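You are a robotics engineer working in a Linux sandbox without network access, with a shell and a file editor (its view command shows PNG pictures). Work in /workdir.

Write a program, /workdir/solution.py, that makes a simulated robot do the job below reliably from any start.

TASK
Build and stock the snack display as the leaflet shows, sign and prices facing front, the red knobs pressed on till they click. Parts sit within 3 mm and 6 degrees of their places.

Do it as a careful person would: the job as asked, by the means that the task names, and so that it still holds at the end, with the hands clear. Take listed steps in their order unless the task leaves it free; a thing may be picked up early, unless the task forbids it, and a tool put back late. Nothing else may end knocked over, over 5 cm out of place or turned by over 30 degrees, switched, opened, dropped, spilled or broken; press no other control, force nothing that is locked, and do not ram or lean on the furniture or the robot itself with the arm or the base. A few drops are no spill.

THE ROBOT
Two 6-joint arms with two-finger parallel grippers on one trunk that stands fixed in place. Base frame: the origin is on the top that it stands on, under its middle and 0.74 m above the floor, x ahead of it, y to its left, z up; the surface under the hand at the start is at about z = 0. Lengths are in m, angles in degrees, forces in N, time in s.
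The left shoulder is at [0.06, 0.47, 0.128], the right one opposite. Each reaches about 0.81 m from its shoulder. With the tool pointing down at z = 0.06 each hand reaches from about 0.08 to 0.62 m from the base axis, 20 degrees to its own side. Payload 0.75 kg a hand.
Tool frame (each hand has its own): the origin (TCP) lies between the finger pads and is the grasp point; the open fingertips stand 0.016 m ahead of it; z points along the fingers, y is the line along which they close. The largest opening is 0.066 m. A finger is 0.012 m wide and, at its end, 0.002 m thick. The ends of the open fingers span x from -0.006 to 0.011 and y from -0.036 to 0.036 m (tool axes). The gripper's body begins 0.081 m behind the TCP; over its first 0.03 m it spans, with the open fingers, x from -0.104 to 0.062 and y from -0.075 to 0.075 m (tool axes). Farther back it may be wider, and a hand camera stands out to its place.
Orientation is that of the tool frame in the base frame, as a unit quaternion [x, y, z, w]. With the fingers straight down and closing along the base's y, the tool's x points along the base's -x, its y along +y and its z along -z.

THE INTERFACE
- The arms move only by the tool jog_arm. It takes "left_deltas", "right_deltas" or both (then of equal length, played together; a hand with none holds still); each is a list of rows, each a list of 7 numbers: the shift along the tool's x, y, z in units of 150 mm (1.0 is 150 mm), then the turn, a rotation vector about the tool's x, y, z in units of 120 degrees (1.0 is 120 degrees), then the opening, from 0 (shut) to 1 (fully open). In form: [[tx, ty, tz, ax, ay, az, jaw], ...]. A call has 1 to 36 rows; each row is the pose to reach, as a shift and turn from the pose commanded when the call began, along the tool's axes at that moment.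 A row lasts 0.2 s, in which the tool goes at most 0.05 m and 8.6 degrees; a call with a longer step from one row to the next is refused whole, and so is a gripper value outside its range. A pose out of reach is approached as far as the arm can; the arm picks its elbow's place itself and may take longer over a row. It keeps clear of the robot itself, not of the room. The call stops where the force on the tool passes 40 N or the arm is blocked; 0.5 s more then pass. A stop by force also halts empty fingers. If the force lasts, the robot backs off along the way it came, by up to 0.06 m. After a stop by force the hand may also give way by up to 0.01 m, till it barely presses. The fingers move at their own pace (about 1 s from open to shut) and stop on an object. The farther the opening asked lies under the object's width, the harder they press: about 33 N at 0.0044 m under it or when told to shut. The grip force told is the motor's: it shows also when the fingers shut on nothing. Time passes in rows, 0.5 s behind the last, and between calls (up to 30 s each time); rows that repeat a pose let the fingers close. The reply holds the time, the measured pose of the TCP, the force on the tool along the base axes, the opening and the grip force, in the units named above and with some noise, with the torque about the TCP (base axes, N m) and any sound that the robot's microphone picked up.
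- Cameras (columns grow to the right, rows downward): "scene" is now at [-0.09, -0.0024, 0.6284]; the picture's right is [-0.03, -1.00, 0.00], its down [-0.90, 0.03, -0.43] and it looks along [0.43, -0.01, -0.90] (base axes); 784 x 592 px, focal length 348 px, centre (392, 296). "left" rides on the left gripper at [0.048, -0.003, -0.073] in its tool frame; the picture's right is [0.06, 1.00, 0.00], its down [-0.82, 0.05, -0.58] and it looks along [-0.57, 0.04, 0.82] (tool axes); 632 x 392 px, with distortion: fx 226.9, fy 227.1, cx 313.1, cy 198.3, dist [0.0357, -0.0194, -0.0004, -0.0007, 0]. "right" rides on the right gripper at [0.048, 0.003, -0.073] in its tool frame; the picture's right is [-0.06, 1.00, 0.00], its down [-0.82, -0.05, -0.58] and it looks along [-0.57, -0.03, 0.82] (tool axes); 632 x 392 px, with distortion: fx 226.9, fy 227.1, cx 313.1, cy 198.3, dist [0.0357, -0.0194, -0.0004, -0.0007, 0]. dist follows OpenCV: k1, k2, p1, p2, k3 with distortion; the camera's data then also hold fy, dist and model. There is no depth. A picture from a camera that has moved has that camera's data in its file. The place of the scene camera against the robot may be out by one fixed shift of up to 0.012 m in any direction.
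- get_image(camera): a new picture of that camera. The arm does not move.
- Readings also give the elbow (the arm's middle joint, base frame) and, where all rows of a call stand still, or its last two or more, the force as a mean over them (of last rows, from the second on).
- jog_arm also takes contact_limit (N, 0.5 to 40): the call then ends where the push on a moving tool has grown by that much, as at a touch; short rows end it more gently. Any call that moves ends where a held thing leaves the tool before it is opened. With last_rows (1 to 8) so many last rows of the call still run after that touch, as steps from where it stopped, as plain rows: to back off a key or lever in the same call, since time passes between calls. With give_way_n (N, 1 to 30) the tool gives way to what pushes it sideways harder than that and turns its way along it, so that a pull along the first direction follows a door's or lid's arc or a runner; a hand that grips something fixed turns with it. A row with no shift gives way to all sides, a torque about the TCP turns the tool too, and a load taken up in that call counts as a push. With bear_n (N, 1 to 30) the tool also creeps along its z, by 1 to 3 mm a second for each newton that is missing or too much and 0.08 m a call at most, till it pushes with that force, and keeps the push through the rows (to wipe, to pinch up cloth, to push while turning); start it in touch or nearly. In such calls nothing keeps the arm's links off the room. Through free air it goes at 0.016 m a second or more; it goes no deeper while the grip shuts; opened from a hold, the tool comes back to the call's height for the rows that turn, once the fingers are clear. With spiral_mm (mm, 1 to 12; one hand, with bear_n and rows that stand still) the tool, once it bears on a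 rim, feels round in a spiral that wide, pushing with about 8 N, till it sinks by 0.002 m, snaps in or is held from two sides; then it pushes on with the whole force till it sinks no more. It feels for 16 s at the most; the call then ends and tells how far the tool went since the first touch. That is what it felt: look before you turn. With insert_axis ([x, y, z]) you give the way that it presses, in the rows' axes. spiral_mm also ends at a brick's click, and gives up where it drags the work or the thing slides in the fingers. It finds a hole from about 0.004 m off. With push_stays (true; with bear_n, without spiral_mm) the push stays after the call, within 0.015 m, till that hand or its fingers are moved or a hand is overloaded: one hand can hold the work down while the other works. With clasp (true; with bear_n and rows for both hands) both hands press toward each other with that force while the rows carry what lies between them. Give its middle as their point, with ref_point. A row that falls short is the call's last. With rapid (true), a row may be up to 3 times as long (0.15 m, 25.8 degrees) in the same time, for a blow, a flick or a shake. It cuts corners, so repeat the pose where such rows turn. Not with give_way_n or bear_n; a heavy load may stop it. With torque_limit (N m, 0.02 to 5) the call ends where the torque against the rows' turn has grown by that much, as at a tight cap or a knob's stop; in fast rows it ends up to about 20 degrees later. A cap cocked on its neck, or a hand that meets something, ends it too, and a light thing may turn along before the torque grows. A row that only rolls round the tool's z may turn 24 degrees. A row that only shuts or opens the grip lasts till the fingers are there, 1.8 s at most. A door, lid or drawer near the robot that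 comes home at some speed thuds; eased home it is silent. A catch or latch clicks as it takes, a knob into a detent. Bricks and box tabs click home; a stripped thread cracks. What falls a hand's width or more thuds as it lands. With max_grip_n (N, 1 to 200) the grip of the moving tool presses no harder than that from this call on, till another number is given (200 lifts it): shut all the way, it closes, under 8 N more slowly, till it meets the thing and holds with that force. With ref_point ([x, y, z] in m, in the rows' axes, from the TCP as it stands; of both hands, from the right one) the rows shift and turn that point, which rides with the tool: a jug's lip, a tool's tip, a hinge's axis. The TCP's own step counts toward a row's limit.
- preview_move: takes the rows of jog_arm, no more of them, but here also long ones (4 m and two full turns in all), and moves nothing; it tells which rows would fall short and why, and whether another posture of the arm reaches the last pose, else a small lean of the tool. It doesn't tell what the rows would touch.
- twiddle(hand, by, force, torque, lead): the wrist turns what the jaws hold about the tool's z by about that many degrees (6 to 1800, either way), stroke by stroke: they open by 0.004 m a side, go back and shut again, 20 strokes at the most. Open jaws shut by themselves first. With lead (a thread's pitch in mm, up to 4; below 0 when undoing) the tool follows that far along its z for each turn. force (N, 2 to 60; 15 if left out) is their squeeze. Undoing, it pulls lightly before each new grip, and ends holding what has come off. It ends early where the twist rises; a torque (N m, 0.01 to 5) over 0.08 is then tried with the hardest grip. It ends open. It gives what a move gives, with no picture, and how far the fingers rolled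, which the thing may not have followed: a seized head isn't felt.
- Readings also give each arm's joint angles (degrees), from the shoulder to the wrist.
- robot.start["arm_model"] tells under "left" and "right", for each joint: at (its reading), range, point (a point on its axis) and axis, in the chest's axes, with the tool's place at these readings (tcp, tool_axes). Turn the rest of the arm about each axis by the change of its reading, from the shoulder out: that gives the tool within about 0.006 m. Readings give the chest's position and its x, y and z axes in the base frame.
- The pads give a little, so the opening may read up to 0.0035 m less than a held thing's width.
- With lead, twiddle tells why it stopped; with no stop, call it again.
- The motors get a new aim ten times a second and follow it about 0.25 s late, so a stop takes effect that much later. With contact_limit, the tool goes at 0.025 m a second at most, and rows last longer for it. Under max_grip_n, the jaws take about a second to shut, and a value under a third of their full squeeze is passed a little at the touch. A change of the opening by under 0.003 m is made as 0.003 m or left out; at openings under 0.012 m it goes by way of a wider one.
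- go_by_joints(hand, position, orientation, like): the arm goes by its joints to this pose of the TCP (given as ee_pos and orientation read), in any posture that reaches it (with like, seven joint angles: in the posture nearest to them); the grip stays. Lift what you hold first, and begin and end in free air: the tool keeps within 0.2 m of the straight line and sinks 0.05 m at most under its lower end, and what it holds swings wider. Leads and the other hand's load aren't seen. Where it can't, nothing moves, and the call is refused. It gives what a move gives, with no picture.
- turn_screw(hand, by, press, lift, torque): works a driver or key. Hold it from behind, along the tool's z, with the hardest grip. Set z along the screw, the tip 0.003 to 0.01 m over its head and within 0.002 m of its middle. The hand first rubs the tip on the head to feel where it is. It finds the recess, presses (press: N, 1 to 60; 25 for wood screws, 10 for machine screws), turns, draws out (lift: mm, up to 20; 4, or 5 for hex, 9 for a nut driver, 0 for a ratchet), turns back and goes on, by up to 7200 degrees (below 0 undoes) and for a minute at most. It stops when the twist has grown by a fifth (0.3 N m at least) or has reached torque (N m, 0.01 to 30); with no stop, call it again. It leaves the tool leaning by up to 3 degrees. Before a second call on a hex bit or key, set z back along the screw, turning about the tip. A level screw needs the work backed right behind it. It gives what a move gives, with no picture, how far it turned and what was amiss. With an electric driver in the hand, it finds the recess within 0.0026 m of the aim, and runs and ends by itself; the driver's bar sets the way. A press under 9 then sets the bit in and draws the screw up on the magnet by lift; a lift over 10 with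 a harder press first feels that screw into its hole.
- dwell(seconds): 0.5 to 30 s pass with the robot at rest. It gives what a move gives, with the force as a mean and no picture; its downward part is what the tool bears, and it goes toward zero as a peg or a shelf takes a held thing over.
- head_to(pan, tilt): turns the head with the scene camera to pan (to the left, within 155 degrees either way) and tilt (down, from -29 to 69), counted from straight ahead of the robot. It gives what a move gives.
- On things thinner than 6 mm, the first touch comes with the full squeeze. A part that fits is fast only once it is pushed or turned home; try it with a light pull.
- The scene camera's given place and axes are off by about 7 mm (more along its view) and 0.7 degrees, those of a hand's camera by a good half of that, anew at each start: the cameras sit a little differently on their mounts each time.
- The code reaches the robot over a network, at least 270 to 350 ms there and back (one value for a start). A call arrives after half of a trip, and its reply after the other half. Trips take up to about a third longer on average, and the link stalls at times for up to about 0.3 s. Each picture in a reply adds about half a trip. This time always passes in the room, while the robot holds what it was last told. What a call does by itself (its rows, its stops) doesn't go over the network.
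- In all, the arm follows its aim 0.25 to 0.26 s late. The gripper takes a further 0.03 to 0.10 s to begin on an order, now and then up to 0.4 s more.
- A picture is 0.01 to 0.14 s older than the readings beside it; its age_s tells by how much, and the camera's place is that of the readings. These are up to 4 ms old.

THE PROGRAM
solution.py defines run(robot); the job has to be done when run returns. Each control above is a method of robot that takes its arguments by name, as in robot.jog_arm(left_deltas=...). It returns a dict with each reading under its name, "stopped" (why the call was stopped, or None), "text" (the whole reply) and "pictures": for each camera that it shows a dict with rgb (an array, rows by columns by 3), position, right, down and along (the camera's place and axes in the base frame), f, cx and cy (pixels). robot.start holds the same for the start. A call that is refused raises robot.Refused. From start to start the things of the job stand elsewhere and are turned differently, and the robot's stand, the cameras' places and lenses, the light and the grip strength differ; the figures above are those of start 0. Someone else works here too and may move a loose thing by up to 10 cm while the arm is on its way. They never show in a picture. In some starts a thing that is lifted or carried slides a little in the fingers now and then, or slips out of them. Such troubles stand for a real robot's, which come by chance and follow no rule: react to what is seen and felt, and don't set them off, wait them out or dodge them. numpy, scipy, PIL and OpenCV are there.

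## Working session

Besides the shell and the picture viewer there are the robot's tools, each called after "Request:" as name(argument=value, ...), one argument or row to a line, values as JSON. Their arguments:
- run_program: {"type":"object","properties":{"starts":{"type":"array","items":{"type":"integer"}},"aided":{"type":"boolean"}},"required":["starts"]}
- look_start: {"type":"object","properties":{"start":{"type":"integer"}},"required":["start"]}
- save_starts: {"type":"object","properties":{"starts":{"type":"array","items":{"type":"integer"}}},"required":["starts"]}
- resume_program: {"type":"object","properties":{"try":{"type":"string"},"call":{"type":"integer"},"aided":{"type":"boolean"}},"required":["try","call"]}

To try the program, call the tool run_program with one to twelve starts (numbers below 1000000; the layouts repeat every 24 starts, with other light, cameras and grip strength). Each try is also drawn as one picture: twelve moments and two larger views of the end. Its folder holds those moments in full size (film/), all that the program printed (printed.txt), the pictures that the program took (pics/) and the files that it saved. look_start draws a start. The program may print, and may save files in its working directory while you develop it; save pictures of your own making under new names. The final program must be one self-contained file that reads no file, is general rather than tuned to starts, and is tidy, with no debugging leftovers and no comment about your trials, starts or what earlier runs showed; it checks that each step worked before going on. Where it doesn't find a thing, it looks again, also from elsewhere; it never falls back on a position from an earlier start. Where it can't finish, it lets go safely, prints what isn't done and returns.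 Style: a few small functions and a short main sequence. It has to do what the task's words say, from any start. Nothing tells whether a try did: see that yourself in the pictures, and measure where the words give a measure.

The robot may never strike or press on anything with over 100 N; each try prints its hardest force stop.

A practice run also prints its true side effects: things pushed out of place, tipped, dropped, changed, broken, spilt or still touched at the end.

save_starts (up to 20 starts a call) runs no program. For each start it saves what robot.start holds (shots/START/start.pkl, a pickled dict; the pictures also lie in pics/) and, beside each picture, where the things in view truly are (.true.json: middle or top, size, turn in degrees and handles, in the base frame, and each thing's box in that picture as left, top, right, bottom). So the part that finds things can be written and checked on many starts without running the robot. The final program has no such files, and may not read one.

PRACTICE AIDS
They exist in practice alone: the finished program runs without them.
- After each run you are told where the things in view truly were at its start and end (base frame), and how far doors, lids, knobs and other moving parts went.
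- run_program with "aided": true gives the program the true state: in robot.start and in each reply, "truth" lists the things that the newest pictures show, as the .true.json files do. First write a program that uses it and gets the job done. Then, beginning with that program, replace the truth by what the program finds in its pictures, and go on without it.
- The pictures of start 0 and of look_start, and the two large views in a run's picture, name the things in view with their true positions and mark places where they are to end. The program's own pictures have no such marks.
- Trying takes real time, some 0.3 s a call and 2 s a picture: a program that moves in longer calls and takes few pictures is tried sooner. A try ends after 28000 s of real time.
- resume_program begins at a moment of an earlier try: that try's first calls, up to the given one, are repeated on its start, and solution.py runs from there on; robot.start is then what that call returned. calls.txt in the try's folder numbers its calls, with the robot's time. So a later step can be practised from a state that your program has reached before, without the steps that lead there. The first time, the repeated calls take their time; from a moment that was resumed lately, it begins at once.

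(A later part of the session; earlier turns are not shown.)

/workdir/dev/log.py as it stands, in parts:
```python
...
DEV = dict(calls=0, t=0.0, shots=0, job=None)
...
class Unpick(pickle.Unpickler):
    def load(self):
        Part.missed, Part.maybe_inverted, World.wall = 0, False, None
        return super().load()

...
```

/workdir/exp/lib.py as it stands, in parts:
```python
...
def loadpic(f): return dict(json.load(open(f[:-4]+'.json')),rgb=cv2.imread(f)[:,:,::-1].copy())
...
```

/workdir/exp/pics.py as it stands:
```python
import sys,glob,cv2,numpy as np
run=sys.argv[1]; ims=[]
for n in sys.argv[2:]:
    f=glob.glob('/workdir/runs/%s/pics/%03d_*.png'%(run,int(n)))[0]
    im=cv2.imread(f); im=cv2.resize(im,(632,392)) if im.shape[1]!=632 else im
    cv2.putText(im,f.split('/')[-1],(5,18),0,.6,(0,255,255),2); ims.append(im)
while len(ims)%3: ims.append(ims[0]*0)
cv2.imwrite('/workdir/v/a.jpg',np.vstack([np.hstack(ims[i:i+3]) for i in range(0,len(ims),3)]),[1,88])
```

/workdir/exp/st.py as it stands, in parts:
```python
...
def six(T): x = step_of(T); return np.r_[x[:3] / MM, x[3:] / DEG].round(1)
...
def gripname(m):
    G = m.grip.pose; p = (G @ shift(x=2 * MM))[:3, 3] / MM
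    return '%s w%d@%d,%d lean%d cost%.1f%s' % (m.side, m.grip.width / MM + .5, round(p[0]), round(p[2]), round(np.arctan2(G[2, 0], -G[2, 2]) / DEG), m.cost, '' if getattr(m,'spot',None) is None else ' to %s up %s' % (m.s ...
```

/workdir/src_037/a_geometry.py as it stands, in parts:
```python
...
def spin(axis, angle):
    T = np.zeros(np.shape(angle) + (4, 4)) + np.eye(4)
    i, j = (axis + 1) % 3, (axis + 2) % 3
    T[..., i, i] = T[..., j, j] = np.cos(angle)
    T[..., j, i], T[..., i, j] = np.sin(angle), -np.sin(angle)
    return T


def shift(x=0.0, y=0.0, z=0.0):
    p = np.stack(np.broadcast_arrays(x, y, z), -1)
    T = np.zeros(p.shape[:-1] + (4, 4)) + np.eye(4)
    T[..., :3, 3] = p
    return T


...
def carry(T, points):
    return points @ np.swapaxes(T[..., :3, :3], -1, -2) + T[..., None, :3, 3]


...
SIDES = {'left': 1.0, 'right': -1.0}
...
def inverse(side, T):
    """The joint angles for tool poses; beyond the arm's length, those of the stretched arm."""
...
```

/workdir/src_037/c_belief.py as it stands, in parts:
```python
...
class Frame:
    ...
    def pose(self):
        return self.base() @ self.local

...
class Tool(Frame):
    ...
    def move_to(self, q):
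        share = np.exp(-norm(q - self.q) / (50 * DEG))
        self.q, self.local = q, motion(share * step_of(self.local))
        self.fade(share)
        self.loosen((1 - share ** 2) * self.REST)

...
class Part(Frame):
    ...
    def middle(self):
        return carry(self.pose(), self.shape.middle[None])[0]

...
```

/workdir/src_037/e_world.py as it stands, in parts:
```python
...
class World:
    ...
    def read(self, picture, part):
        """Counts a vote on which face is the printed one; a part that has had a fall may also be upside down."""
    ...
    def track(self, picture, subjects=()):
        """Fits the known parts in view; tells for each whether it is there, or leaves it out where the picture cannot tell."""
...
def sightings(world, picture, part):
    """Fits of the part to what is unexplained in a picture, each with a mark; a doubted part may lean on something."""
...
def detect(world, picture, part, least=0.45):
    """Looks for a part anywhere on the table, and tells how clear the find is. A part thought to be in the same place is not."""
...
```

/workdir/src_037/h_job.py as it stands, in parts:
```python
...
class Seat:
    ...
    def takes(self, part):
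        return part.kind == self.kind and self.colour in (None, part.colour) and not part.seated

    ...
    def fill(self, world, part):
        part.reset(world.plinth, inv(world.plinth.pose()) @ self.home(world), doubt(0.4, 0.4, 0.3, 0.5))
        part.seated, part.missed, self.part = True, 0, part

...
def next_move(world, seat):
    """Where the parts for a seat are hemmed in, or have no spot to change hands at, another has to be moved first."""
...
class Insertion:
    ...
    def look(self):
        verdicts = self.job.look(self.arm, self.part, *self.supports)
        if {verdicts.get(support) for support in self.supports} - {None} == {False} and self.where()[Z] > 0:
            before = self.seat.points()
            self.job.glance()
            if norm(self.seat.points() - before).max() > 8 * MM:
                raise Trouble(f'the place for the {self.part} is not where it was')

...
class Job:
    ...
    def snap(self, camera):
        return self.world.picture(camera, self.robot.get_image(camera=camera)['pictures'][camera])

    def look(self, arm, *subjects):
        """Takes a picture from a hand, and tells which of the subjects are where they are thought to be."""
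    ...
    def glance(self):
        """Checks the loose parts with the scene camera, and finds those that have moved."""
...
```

View /workdir/v/a.jpg

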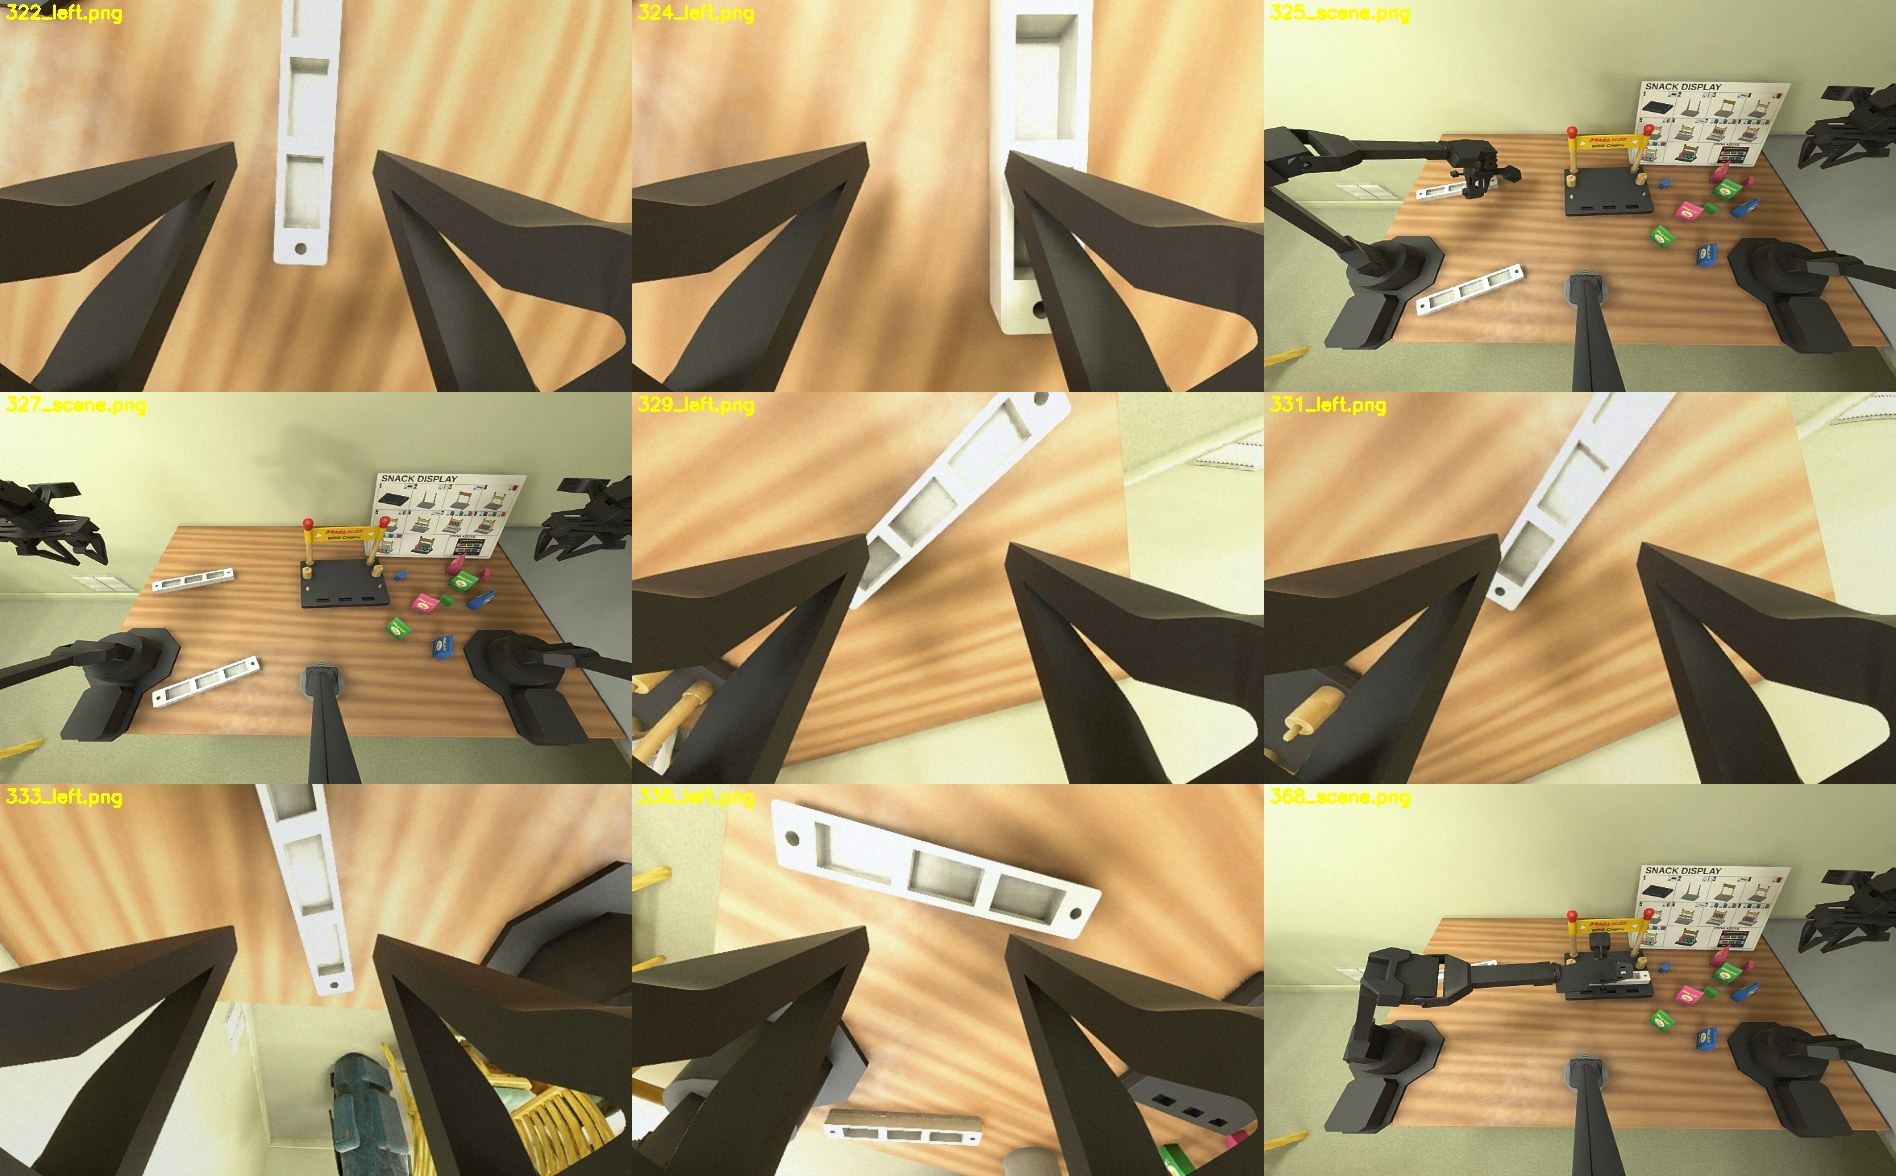

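```bash
cd /workdir; export OMP_NUM_THREADS=1; cat > exp/re120.py <<'EOF'
exec(open("/workdir/exp/st.py").read()); DEV={}
R='/workdir/runs/037_start120/pics/'
F=sorted(glob.glob(R+'*.png'),key=lambda f:int(f.split('/')[-1].split('_')[0]))
class Fake:
    def __init__(s): s.start=dict(pickle.load(open('/workdir/shots/0/start.pkl','rb')),pictures={c:loadpic(R+'000_%s.png'%c) for c in ('scene','left','right')}); s.n=8
    def get_image(s,camera): return dict(pictures={camera:loadpic(R+'%03d_%s.png'%(s.n,camera))})
r=Fake(); j=Job(r); w=j.world
for s,t in w.tools.items(): t.move_to(inverse(s,shift(0.25,0.45*SIDES[s],0.28)@spin(Y,np.pi)))
seq=[(int(f.split('/')[-1].split('_')[0]),f.split('_')[-1][:-4]) for f in F if '/000_' not in f]
print(seq[:10])
r.n=seq[0][0]; j.glance()
for n,c in seq[1:7]:
    if c!='scene': r.n=n; j.look(j.arms[c],w.plinth)
for s,t in w.tools.items(): t.move_to(inverse(s,shift(0.25,0.45*SIDES[s],0.28)@spin(Y,np.pi)))
for seat in j.seats[:7]: seat.fill(w,next(filter(seat.takes,w.parts))); seat.part.known=True
sh=max((p for p in w.parts if p.kind=='shelf'),key=lambda p:p.middle()[0]); print([six(p.pose()) for p in w.parts if p.kind=='shelf'])
r.n=322; print(j.look(j.arms['left'],sh).get(sh), six(sh.pose()))
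r.n=324; print(j.look(j.arms['left'],sh).get(sh), six(sh.pose())); sh.doubted=True
for s,t in w.tools.items(): t.move_to(inverse(s,shift(0.25,0.45*SIDES[s],0.28)@spin(Y,np.pi)))
for n in (325,327):
    r.n=n; j.glance(); print(n,sh.known,sh.middle().round(3),sh.pose()[2,:3].round(2))
for n in (329,331,333,336):
    r.n=n; p=j.snap('left'); mark=w.track(p,[sh]).get(sh) or 0
    print(n,'track',round(mark,2),sh.middle().round(3),sh.pose()[2,:3].round(2))
    for m,f,l in sorted(sightings(w,p,sh),key=lambda e:-e[0])[:5]:
        T=p.camera.pose()@f.pose; print('     %.2f e%.2f n%d shown%.2f'%(m,f.edges,f.count,f.shown),l,carry(T,sh.shape.middle[None])[0].round(3),T[2,:3].round(2))
    m=detect(w,p,sh,max(.45,mark+.03)); print('   detect',round(m,2),sh.middle().round(3),sh.pose()[2,:3].round(2))
EOF
time python exp/re120.py; cat runs/037_start121/printed.txt | head; cat runs/037_start122/printed.txt | head -12; cat src/c_belief.py | sed -n 100,170p
```

```text
[(7, 'scene'), (10, 'right'), (13, 'right'), (17, 'right'), (21, 'left'), (24, 'left'), (29, 'left'), (33, 'left'), (37, 'right'), (40, 'right')]
[array([  2.9, 277.5,   0. ,  -0. ,  -0.1, 113.5]), array([311.2, 365.9,   0. ,  -0. ,  -0. , 102.2])]
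0.6992993675999497 [307.5 365.4   0.    0.1  -0.1 102.4]
False [307.5 365.4   0.    0.1  -0.1 102.4]
325 True [0.35 0.4  0.01] [-0. -0.  1.]
327 True [0.35 0.4  0.01] [-0. -0.  1.]
329 track 0.74 [0.35 0.4  0.01] [-0. -0.  1.]
     0.67 e0.74 n425 shown0.91 True [0.35 0.4  0.01] [ 0. -0.  1.]
     0.53 e0.59 n418 shown0.91 True [0.35 0.39 0.01] [ 0.01 -0.06  1.  ]
     0.53 e0.59 n294 shown0.95 True [0.36 0.38 0.01] [ 0.02  0.15 -0.99]
     0.50 e0.55 n284 shown0.84 True [0.35 0.4  0.01] [ 0.01  0.69 -0.72]
     0.48 e0.53 n289 shown0.93 True [ 0.35  0.39 -0.  ] [ 0.01  0.77 -0.64]
   detect 0 [0.35 0.4  0.01] [-0. -0.  1.]
331 track 0.68 [0.35 0.4  0.01] [ 0. -0.  1.]
     0.69 e0.69 n374 shown0.70 False [0.35 0.4  0.01] [0. 0. 1.]
     0.56 e0.56 n177 shown0.64 False [0.36 0.41 0.02] [-0.  1. -0.]
     0.56 e0.56 n178 shown0.64 False [0.36 0.41 0.02] [0. 1. 0.]
     0.55 e0.61 n177 shown0.85 True [0.51 0.54 0.04] [0.46 0.65 0.6 ]
     0.52 e0.55 n161 shown0.55 False [0.35 0.43 0.02] [-0.  1. -0.]
   detect 0 [0.35 0.4  0.01] [ 0. -0.  1.]
333 track 0 [0.35 0.4  0.01] [ 0. -0.  1.]
     0.70 e0.81 n140 shown0.46 False [0.19 0.43 0.02] [0.01 1.   0.  ]
     0.69 e0.81 n139 shown0.46 False [0.19 0.43 0.02] [-0.01  1.   -0.  ]
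     0.60 e0.60 n180 shown0.86 False [0.17 0.53 0.02] [0. 1. 0.]
     0.60 e0.60 n183 shown0.90 False [0.17 0.53 0.02] [-0.01  1.   -0.  ]
     0.59 e0.59 n183 shown0.90 False [0.17 0.54 0.02] [-0.01  1.   -0.  ]
   detect 0.7 [0.19 0.43 0.02] [ 0.  1. -0.]
336 track 0 [0.19 0.43 0.02] [ 0.  1. -0.]
     0.88 e0.98 n361 shown1.00 True [ 0.3   0.39 -0.01] [ 0.07 -0.07 -1.  ]
     0.78 e0.86 n499 shown1.00 True [ 0.3   0.39 -0.01] [-0.06 -0.08  1.  ]
     0.76 e0.84 n355 shown1.00 True [ 0.3  0.4 -0. ] [-0.06  0.27 -0.96]
     0.66 e0.66 n568 shown0.81 False [0.3  0.45 0.02] [-0.02  1.   -0.06]
     0.64 e0.69 n656 shown0.99 False [0.31 0.4  0.03] [-0.02  1.   -0.06]
   detect 0.87 [0.33 0.39 0.01] [0.01 0.   1.  ]
Trouble: the mast has slipped out of the fingers
Trouble: the fingers shut on 0 mm, which is not the mast
Trouble: no hand can take the mast any further
Trouble: no hand can take the mast any further
Trouble: no hand can take the mast any further
Trouble: no hand can take the mast any further
Trouble: no hand can take the mast any further
Trouble: no hand can take the mast any further
Trouble: no hand can take the mast any further
Trouble: no hand can take the mast any further
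Trouble: the masts do not stand ready for the header
Trouble: the mast does not sit in its place
Trouble: the knob has slipped out of the fingers
Trouble: the shelf is not where it was
Trouble: the shelf is not where it was
Trouble: no hand can take the shelf any further
Trouble: no hand can take the shelf any further
Trouble: no hand can take the shelf any further
Trouble: no hand can take the shelf any further
Trouble: no hand can take the shelf any further
Trouble: no hand can take the shelf any further
Trouble: no hand can take the shelf any further

    REST = doubt(0.6, 0.6, 0.2, 0.2)

    def __init__(self, belief, side, q):
        self.side, self.q, self.faults = side, q, np.zeros(12)
        super().__init__(belief, None, np.eye(4), self.REST)
        self.fault_slots = slice(belief.used, belief.used + 12)
        belief.used += 12
        belief.cov[self.fault_slots, self.fault_slots] = np.diag(np.square(np.r_[1, 1, 1, 1.8, 1.8, 1.8, 0, 0.15, 0.2, 0.5, 0.5, 0] * DEG))

    def influence(self, q):
        frames, motions = links(self.side, q), joint_motions(self.side, q)
        weights = [(6, frames[2]), (6, frames[4]), (5, frames[5] @ shift(z=0.1))]
        load = sum(newtons * np.r_[0, 0, -1, np.cross(T[:3, 3], [0, 0, -1])] @ motions * (np.arange(6) < carriers)
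                   for (newtons, T), carriers in zip(weights, (2, 3, 6)))
        return np.c_[np.eye(6), np.diag(load)]

    def offsets(self, q):
        return self.influence(q) @ self.faults

    def base(self):
        return forward(self.side, self.q + self.offsets(self.q))

    def inherited(self):
        rows = np.zeros((6, Filter.SIZE))
        rows[:, self.fault_slots] = joint_motions(self.side, self.q) @ self.influence(self.q)
        return rows

    def correct(self, errors):
        super().correct(errors)
        self.faults = self.faults + errors[self.fault_slots]

    def move_to(self, q):
        share = np.exp(-norm(q - self.q) / (50 * DEG))
        self.q, self.local = q, motion(share * step_of(self.local))
        self.fade(share)
        self.loosen((1 - share ** 2) * self.REST)

    def reading_for(self, T):
        """The joint readings at which the hand truly stands at T."""
        q = inverse(self.side, T @ inv(self.local))
        return q - self.offsets(q - self.offsets(q))


class Part(Frame):
    def __init__(self, belief, kind, colour):
        super().__init__(belief, None, np.eye(4), np.zeros((6, 6)))
        self.kind, self.colour, self.shape = kind, colour, SHAPES[kind]
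        self.known, self.doubted, self.seated, self.print_votes = False, False, False, 0.0
        self.tried, self.searches, self.missed, self.maybe_inverted = collections.Counter(), 0, 0, False

    def __str__(self):
        return f'{self.colour} {self.kind}' if self.colour in COLUMNS else self.kind

    def middle(self):
        return carry(self.pose(), self.shape.middle[None])[0]

    def hulls(self):
        return [carry(self.pose(), hull) for hull in self.shape.hulls]

    def stand(self, T, cov):
        """Has the part stand free at T, with doubt along the room's axes; nothing is known of its print."""
        self.known, self.seated, self.parent, self.local = True, False, None, T
        self.print_votes, self.maybe_inverted = 0.0, self.doubted and self.kind in PRINTS
        self.reset(None, T, cov, shift(*self.middle()))


real	0m56.848s
user	0m56.740s
sys	0m1.038s
```

```bash
cd /workdir; ls runs/037_start121/pics/*.png | xargs -n1 basename | awk -F_ '$1>=100 && $1<150' | tr '\n' ' '; echo;  ls runs/037_start122/pics/*.png | xargs -n1 basename | awk -F_ '$1>=455' | tr '\n' ' '
```

```text
100_right.png 106_right.png 109_right.png 112_right.png 113_scene.png 120_right.png 129_scene.png 132_scene.png 134_right.png 136_right.png 138_right.png 142_right.png 143_scene.png 144_scene.png 146_scene.png 147_scene.png 148_scene.png 149_scene.png 
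456_left.png 458_left.png 463_left.png 469_right.png 471_right.png 475_right.png 478_right.png 481_right.png 483_right.png 485_right.png 491_right.png 493_right.png 497_right.png 501_right.png 502_scene.png 504_scene.png 506_right.png 508_right.png 510_right.png 513_left.png 516_right.png 519_right.png 524_right.png 525_scene.png 526_scene.png 529_scene.png 530_scene.png 531_scene.png 532_scene.png 533_scene.png 534_scene.png 535_scene.png 536_scene.png 537_scene.png 538_scene.png 539_scene.png 540_scene.png 541_scene.png 542_scene.png 543_scene.png 544_scene.png 545_scene.png 546_scene.png 547_scene.png 548_scene.png 549_scene.png 550_scene.png 551_scene.png 552_scene.png 553_scene.png 554_scene.png 555_scene.png 556_scene.png 557_scene.png 558_scene.png 
```

```bash
cd /workdir; export OMP_NUM_THREADS=1; python exp/pics.py 037_start121 113 120 129 132 134 136 138 142 149; cp v/a.jpg v/b.jpg; python exp/pics.py 037_start122 481 491 501 502 506 510 516 524 558; cat src/g_arm.py | sed -n 95,195p
```

```text
    def travel(self, T):
        """Backs out of where it is, and goes round everything till it stands clear on the way in to a pose."""
        route, goal = self.route(), self.tool.reading_for(T)
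        if excess(goal) > 4 * DEG:
            raise Trouble(f'the {self.side} arm cannot reach that far')
        out, back = (route.way_out(q + self.tool.offsets(q)) for q in (self.tool.q, goal))
        self.must_follow([q - self.tool.offsets(q) for q in out[1:] + route.between(out[-1], back[-1])])

    def spread(self, width):
        """Sets the opening of the empty fingers, once they are well clear of everything."""
        before = self.world.widths[self.side]
        if out := self.route().way_out(self.tool.q + self.tool.offsets(self.tool.q))[1:]:
            self.must_follow([q - self.tool.offsets(q) for q in out])
        if self.fingers(width) > width + 5 * MM:
            self.fingers(before)
            raise Trouble(f'the {self.side} fingers have caught on something')

    def park(self):
        T = shift(0.25, 0.45 * SIDES[self.side], 0.28) @ spin(Y, np.pi)
        if abs(inverse(self.side, T) - self.tool.q).max() > 10 * DEG:
            self.travel(T)

    def rise(self):
        """Lifts the hand over the tallest part, before anything is known of the table."""
        q = self.tool.q.copy()
        while forward(self.side, q)[Z, 3] < 0.28:
            q[1] -= DEG
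        self.must_follow([q])

    def fingers(self, width, rise=0.0, **options):
        """Moves the fingers, and returns their opening; a hand that has pressed has to rise meanwhile, or it springs down."""
        self.jaw = width / OPENING
        rising = shift(z=np.r_[0.5, 1, 1, 1, 1] * rise) @ forward(self.side, self.aim)
        self.jog(inverse(self.side, rising) if rise else np.array([self.aim] * 2), **options)
        return self.world.widths[self.side]

    def take(self, part, move):
        """Shuts the fingers on a part, which rides on the hand from now on; the pads centre and square it."""
        self.grip = grip = move.grip
        width = self.fingers(0, max_grip_n=GENTLE if part.kind == 'bag' else 200)
        if not max(0.85 * grip.width - 2.5 * MM, 0.3 * MM) < width < grip.width + 3 * MM:
            part.doubted = True
            raise Trouble(f'the fingers shut on {width / MM:.0f} mm, which is not the {part}')
        if part.kind == 'bag':
            share = round(width / grip.width, 2)
            part.shape = bag(share, 1.02) if grip.width > 40 * MM else bag(1.0, np.clip(share, 0.88, 0.94))
        part.turn(move.pick_turn)
        part.attach(self.tool)
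        part.loosen(np.diag(np.square([0.5 * MM, 4 * MM, 0.5 * MM, 3 * DEG, 1 * DEG, 4 * DEG])), self.tool.pose())
        A = adjoint(grip.pose)
        part.pin(self.tool, inv(grip.pose), A @ np.diag(np.square([9 * MM, 0.5 * MM, 9 * MM, 0.7 * DEG, 9 * DEG, 0.7 * DEG])) @ A.T)
        self.load, self.least, self.clicked = part, 0.5 * width, False

    def present_use(self):
        """The grip as the load lies in the fingers now."""
        return Use(self.side, Grip(self.load.kind, inv(self.load.local), self.grip.width, 0), np.eye(4), 0)

    def feel_load(self):
        if self.load and self.world.widths[self.side] < self.least:
            part = self.unload()
            part.known, part.doubted = False, True
            raise Trouble(f'the {part} has slipped out of the fingers')

    def unload(self):
        part, self.load = self.load, None
        if part:
            part.shape = SHAPES[part.kind]
            part.attach(None)
        return part

    def release(self, play, rise=0.0):
        self.unload()
        self.fingers(opening_for(self.grip.width, play), rise, max_grip_n=200)
        self.aim = self.aim.clip(self.tool.q - 1.2 * self.SLACK, self.tool.q + 1.2 * self.SLACK)

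    def settle(self):
        """After a mishap: makes sure of the load, or else opens the fingers."""
        if self.jaw == 0:
            with contextlib.suppress(Trouble):
                self.jog(np.array([self.aim] * 8))
            if not self.load:
                self.release(PICK_PLAY)

    def let_down(self):
        """The last resort: lowers the load till it stands on something, lets go, and draws back."""
        if self.load:
            drop = carry(self.load.pose(), self.load.shape.corners)[:, Z].min()
            self.follow(self.line(shift(z=-drop) @ self.tool.pose()), 0.5, ease=False, free=False, contact_limit=15)
            self.release(PICK_PLAY)
            self.back_off()

    def back_off(self, rise=0.0):
        lifted = shift(z=rise) @ self.tool.pose()
        self.must_follow(self.line(lifted) * bool(rise) + self.line(lifted @ shift(z=-self.grip.back), start=lifted))


def joints_in(reply, side):
    return inverse(side, pose(Rotation.from_quat(reply[f'{side}_orientation']), reply[f'{side}_ee_pos']))
```

View /workdir/v/b.jpg

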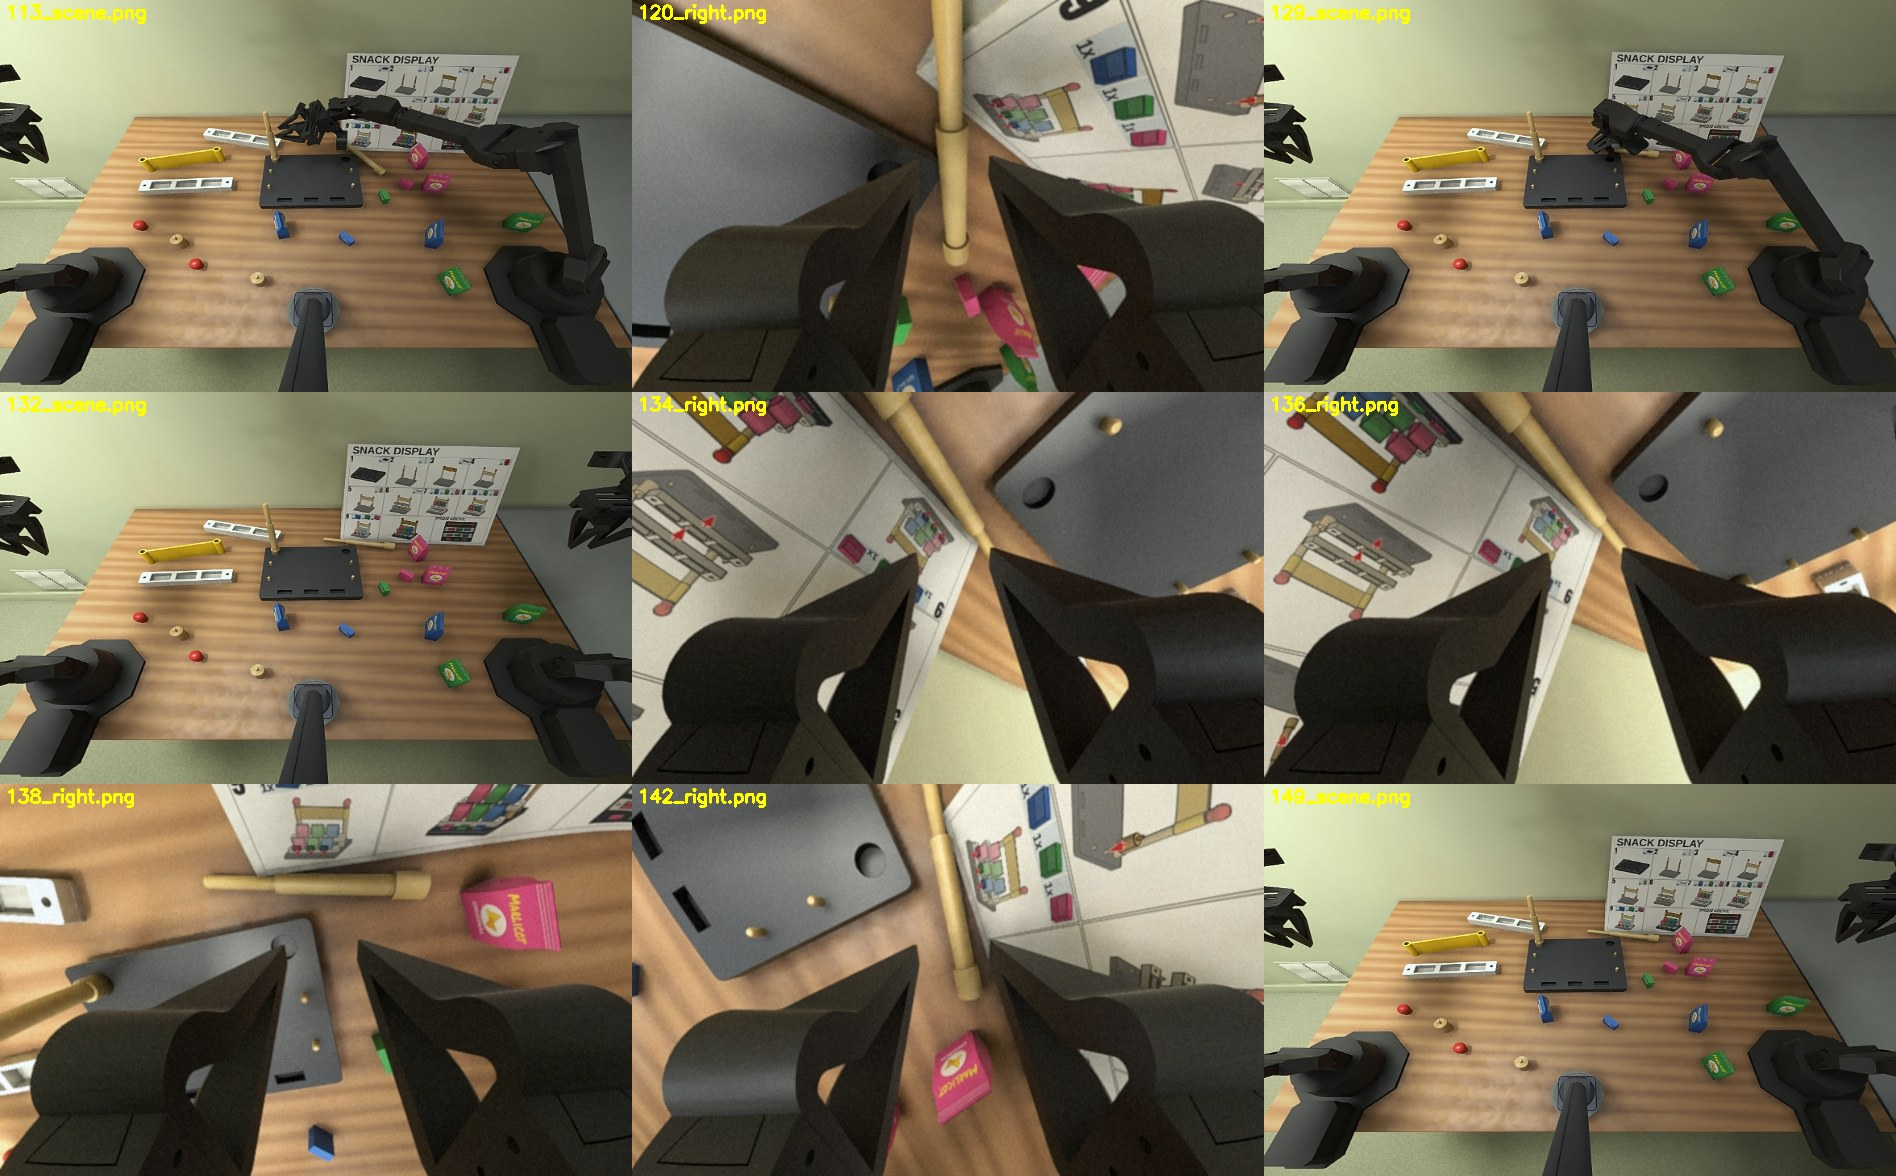

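View /workdir/v/a.jpg

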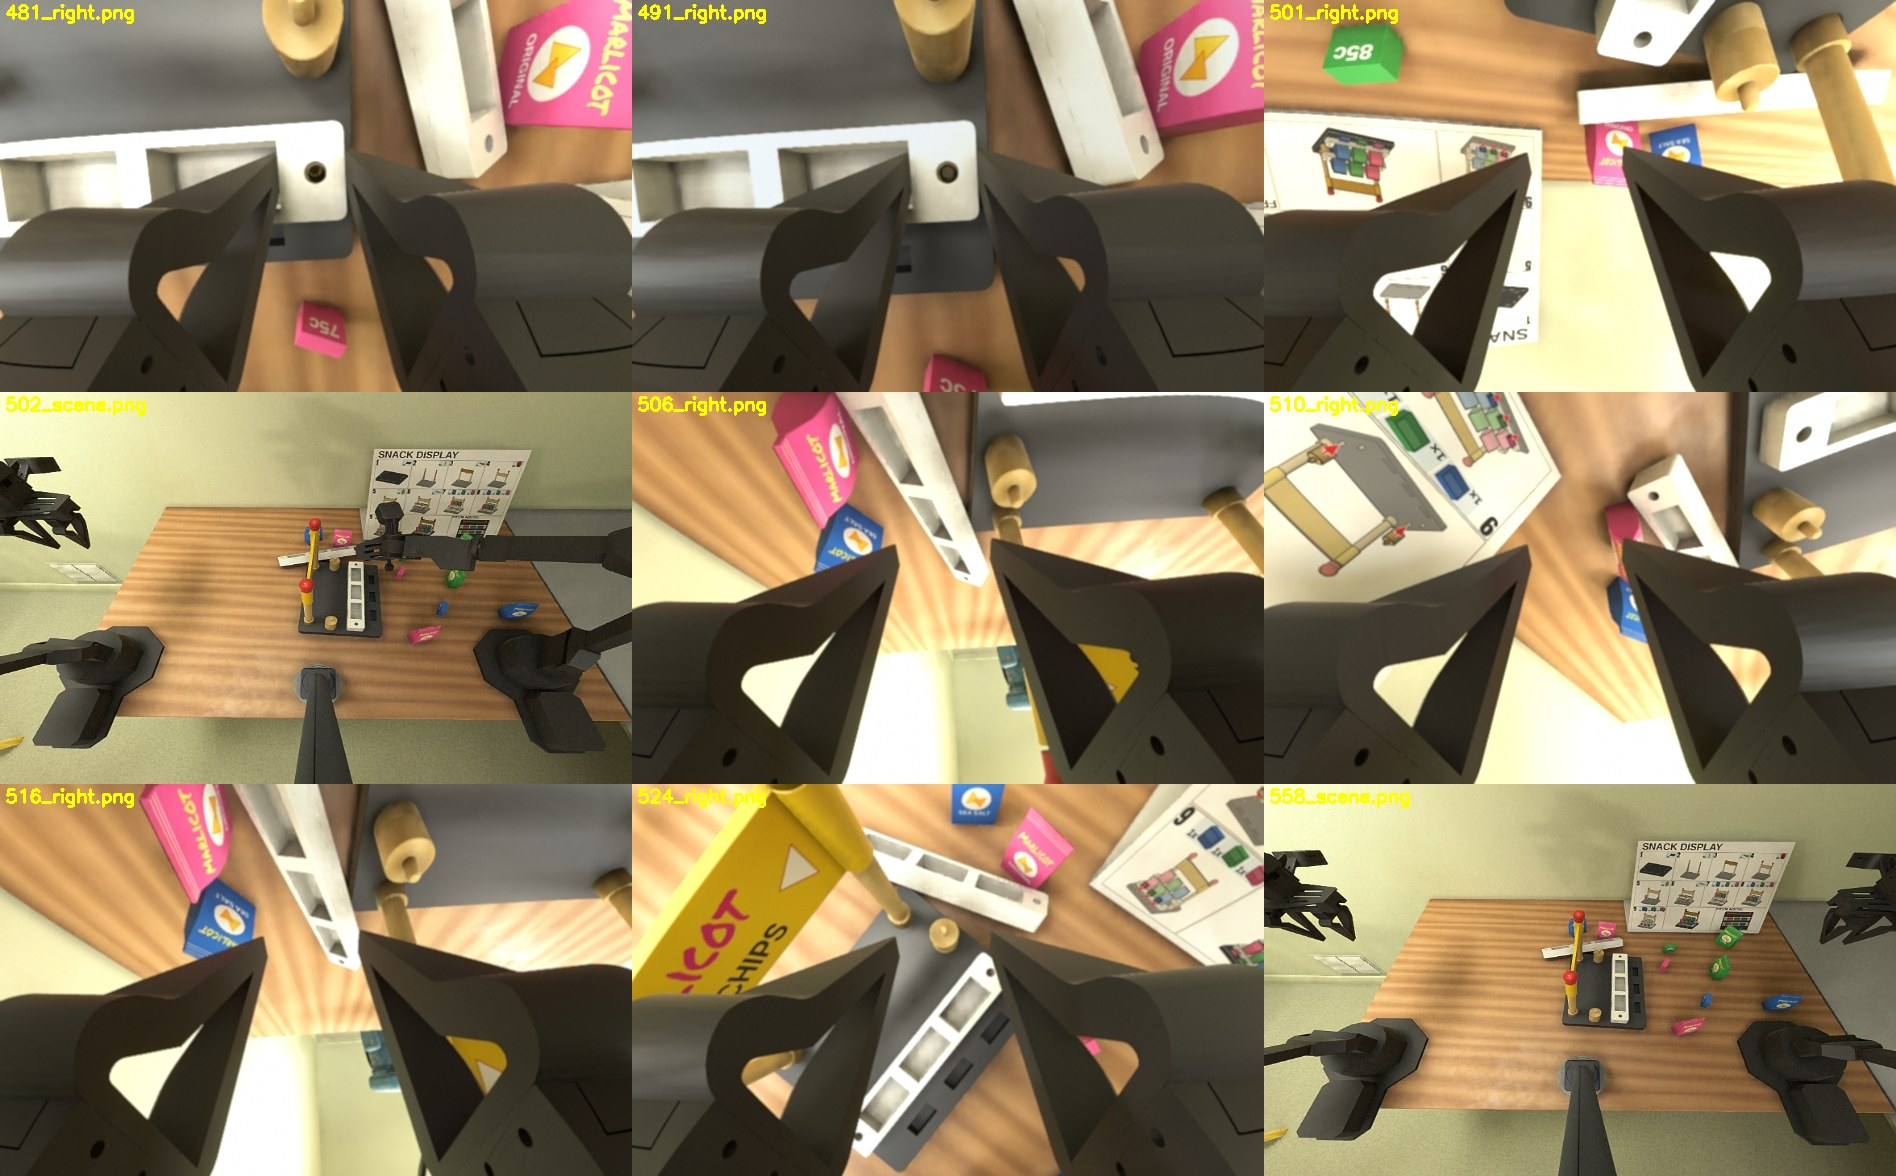

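```bash
cd /workdir; export OMP_NUM_THREADS=1; sed -n '/^def shelf/,/^def /p;/^def mast/,/^def /p' src/b_parts.py | head -30; grep -n "'mast'\|'shelf'" src/b_parts.py; cat exp/ed.py; cat exp/lib.py; cat build.sh
cat > exp/re12x.py <<'EOF'
import sys
exec(open("/workdir/exp/st.py").read()); DEV={}
S=int(sys.argv[1]); R='/workdir/runs/037_start%d/pics/'%S
F=sorted(glob.glob(R+'*.png'),key=lambda f:int(f.split('/')[-1].split('_')[0]))
class Fake:
    def __init__(s): s.start=dict(pickle.load(open('/workdir/shots/0/start.pkl','rb')),pictures={c:loadpic(R+'000_%s.png'%c) for c in ('scene','left','right')}); s.n=8
    def get_image(s,camera): return dict(pictures={camera:loadpic(R+'%03d_%s.png'%(s.n,camera))})
r=Fake(); j=Job(r); w=j.world
def park():
    for s,t in w.tools.items(): t.move_to(inverse(s,shift(0.25,0.45*SIDES[s],0.28)@spin(Y,np.pi)))
park()
seq=[(int(f.split('/')[-1].split('_')[0]),f.split('_')[-1][:-4]) for f in F if '/000_' not in f]
r.n=seq[0][0]; j.glance()
for n,c in seq[1:7]:
    if c!='scene': r.n=n; j.look(j.arms[c],w.plinth)
park()
kind,nseat,scene,hands,at={121:('mast',1,149,(138,142),None),122:('shelf',8,558,(524,516),(0.43,0))}[S]
for seat in j.seats[:nseat]:
    c=[p for p in w.parts if seat.takes(p)]
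    seat.fill(w,c[0]); seat.part.known=True
p=[q for q in w.parts if q.kind==kind and not q.seated][0]; p.known,p.doubted=False,True
r.n=scene; j.glance(); j.glance(); print(p.known,p.middle().round(3),p.pose()[2,:3].round(2))
for n in hands:
    r.n=n; pic=j.snap('right'); mark=w.track(pic,[p]).get(p) or 0; m=detect(w,pic,p,max(.45,mark+.03)); print(n,mark,m,p.middle().round(3),p.pose()[2,:3].round(2))
park(); p.doubted=False
j.robot=None
for a in j.arms.values(): a.robot=None
pickle.dump(([(q.known,q.seated,q.pose()) for q in w.parts],w.leaflet,w.wall,w.cameras['scene'].local,w.parts.index(p),nseat),open('/workdir/exp/scene%d.pkl'%S,'wb'))
try:
    q,m=next_move(w,j.seats[nseat]); print(q,gripname(m))
except Trouble as e: print(e)
EOF
(python exp/re12x.py 121 > /tmp/121.txt 2>&1 &  python exp/re12x.py 122 > /tmp/122.txt 2>&1; wait); cat /tmp/121.txt /tmp/122.txt; nproc
```

```text
98:    'mast': Shape([lathe([(12, 0), (12, 29)]), lathe([(9, 29), (9, 142.5)]), lathe([(6, 142.5), (6, 208)])], (),
105:    'shelf': Shape([prism(rect(240, 40, radius=4), 0, 24)],
111:KIT = ([('plinth', 'black')] + [('header', 'yellow')] + 2 * [('shelf', 'white')] + [('bag', c) for c in COLUMNS for _ in (0, 1)]
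112:       + [('tag', c) for c in COLUMNS] + 2 * [('knob', 'red')] + 2 * [('mast', 'tan')] + 2 * [('riser', 'tan')])
def sub(f, a, b, n=1):
    f='/workdir/'+f; s=open(f).read(); assert s.count(a)>=1, (f,a[:70]); assert n==0 or s.count(a)==n, (f,a[:70],s.count(a)); open(f,'w').write(s.replace(a,b))
A,B,C,V,W,F,G,H=['src/'+n+'.py' for n in 'a_geometry b_parts c_belief d_vision e_world f_plan g_arm h_job'.split()]
import json,glob,pickle,time,sys
for f in sorted(glob.glob('/workdir/src/[a-y]_*.py')): exec(compile(open(f).read(),f,'exec'))
np.set_printoptions(suppress=True,linewidth=200,precision=2)
def kind_of(n):
    k='shelf' if 'shelf' in n else 'knob' if 'knob' in n else [k for k in SHAPES if k in n][0]
    return k,{'plinth':'black','header':'yellow','shelf':'white','mast':'tan','riser':'tan','knob':'red'}.get(k,n.split()[0])
def readpose(r,h): return pose(Rotation.from_quat(r[h+'_orientation']),r[h+'_ee_pos'])
def loadpic(f): return dict(json.load(open(f[:-4]+'.json')),rgb=cv2.imread(f)[:,:,::-1].copy())
def truth_of(s):
    T={}
    for c in ('scene','left','right'):
        for t in json.load(open(f'/workdir/shots/{s%24}/pics/000_{c}.true.json'))['things']: T[(t['name'],tuple(t['centre']))]=t
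    return list(T.values())
def overlay(w,p,parts=None,k=1):
    im=cv2.resize(np.clip(p.rgb[:,:,::-1],0,255).astype('u1'),None,fx=k,fy=k,interpolation=cv2.INTER_CUBIC)
    for a in parts or w.known():
        for u in Outline(p,a.shape,inv(p.camera.pose())@a.pose(),w.screens(p,a)).pixels: cv2.circle(im,tuple(np.round((u+.5)*k-.5).astype(int)),0 if k<3 else 1,(255,255,0) if a.colour!='white' else (255,0,0),-1)
    return im
def looks(run):
    L=json.load(open(f'/workdir/runs/{run}/log.json')); F=[f for f in sorted(glob.glob(f'/workdir/runs/{run}/pics/*.png')) if '/000_' not in f]
    return list(zip([e for e in L if e['kind']=='look'],F))
def world_of(s):
    st=pickle.load(open(f'/workdir/shots/{s}/start.pkl','rb')); return World({h:inverse(h,readpose(st,h)) for h in SIDES},st['pictures']),st
def mount(c): x=step_of(inv(c.nominal)@c.local); return np.r_[x[:3]/MM,x[3:]/DEG].round(1)
#!/bin/bash
# usage: build.sh [extra dev files...]  -> solution.py
cd /workdir; python - "$@" <<'P'
import sys,glob
parts=[open(f).read().strip('\n') for f in sorted(glob.glob('src/*.py'))+sys.argv[1:]]
open('solution.py','w').write('\n\n\n'.join(parts)+'\n'); compile(open('solution.py').read(),'solution.py','exec')
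P
wc -l solution.py
True [ 0.51 -0.14  0.01] [-0.    1.   -0.02]
138 0.680834526216172 0 [ 0.52 -0.14  0.01] [-0.    1.   -0.02]
142 0.6713400371465139 0 [ 0.52 -0.14  0.01] [-0.    1.   -0.02]
no hand can take the mast any further
True [0.44 0.   0.02] [-0.  1.  0.]
524 0.5050965874828317 0.5777401101317594 [0.43 0.01 0.02] [-0.  1. -0.]
516 0.4961840467906916 0.5619192964594685 [0.35 0.61 0.02] [ 0.  1. -0.]
no hand can take the shelf any further
1
```

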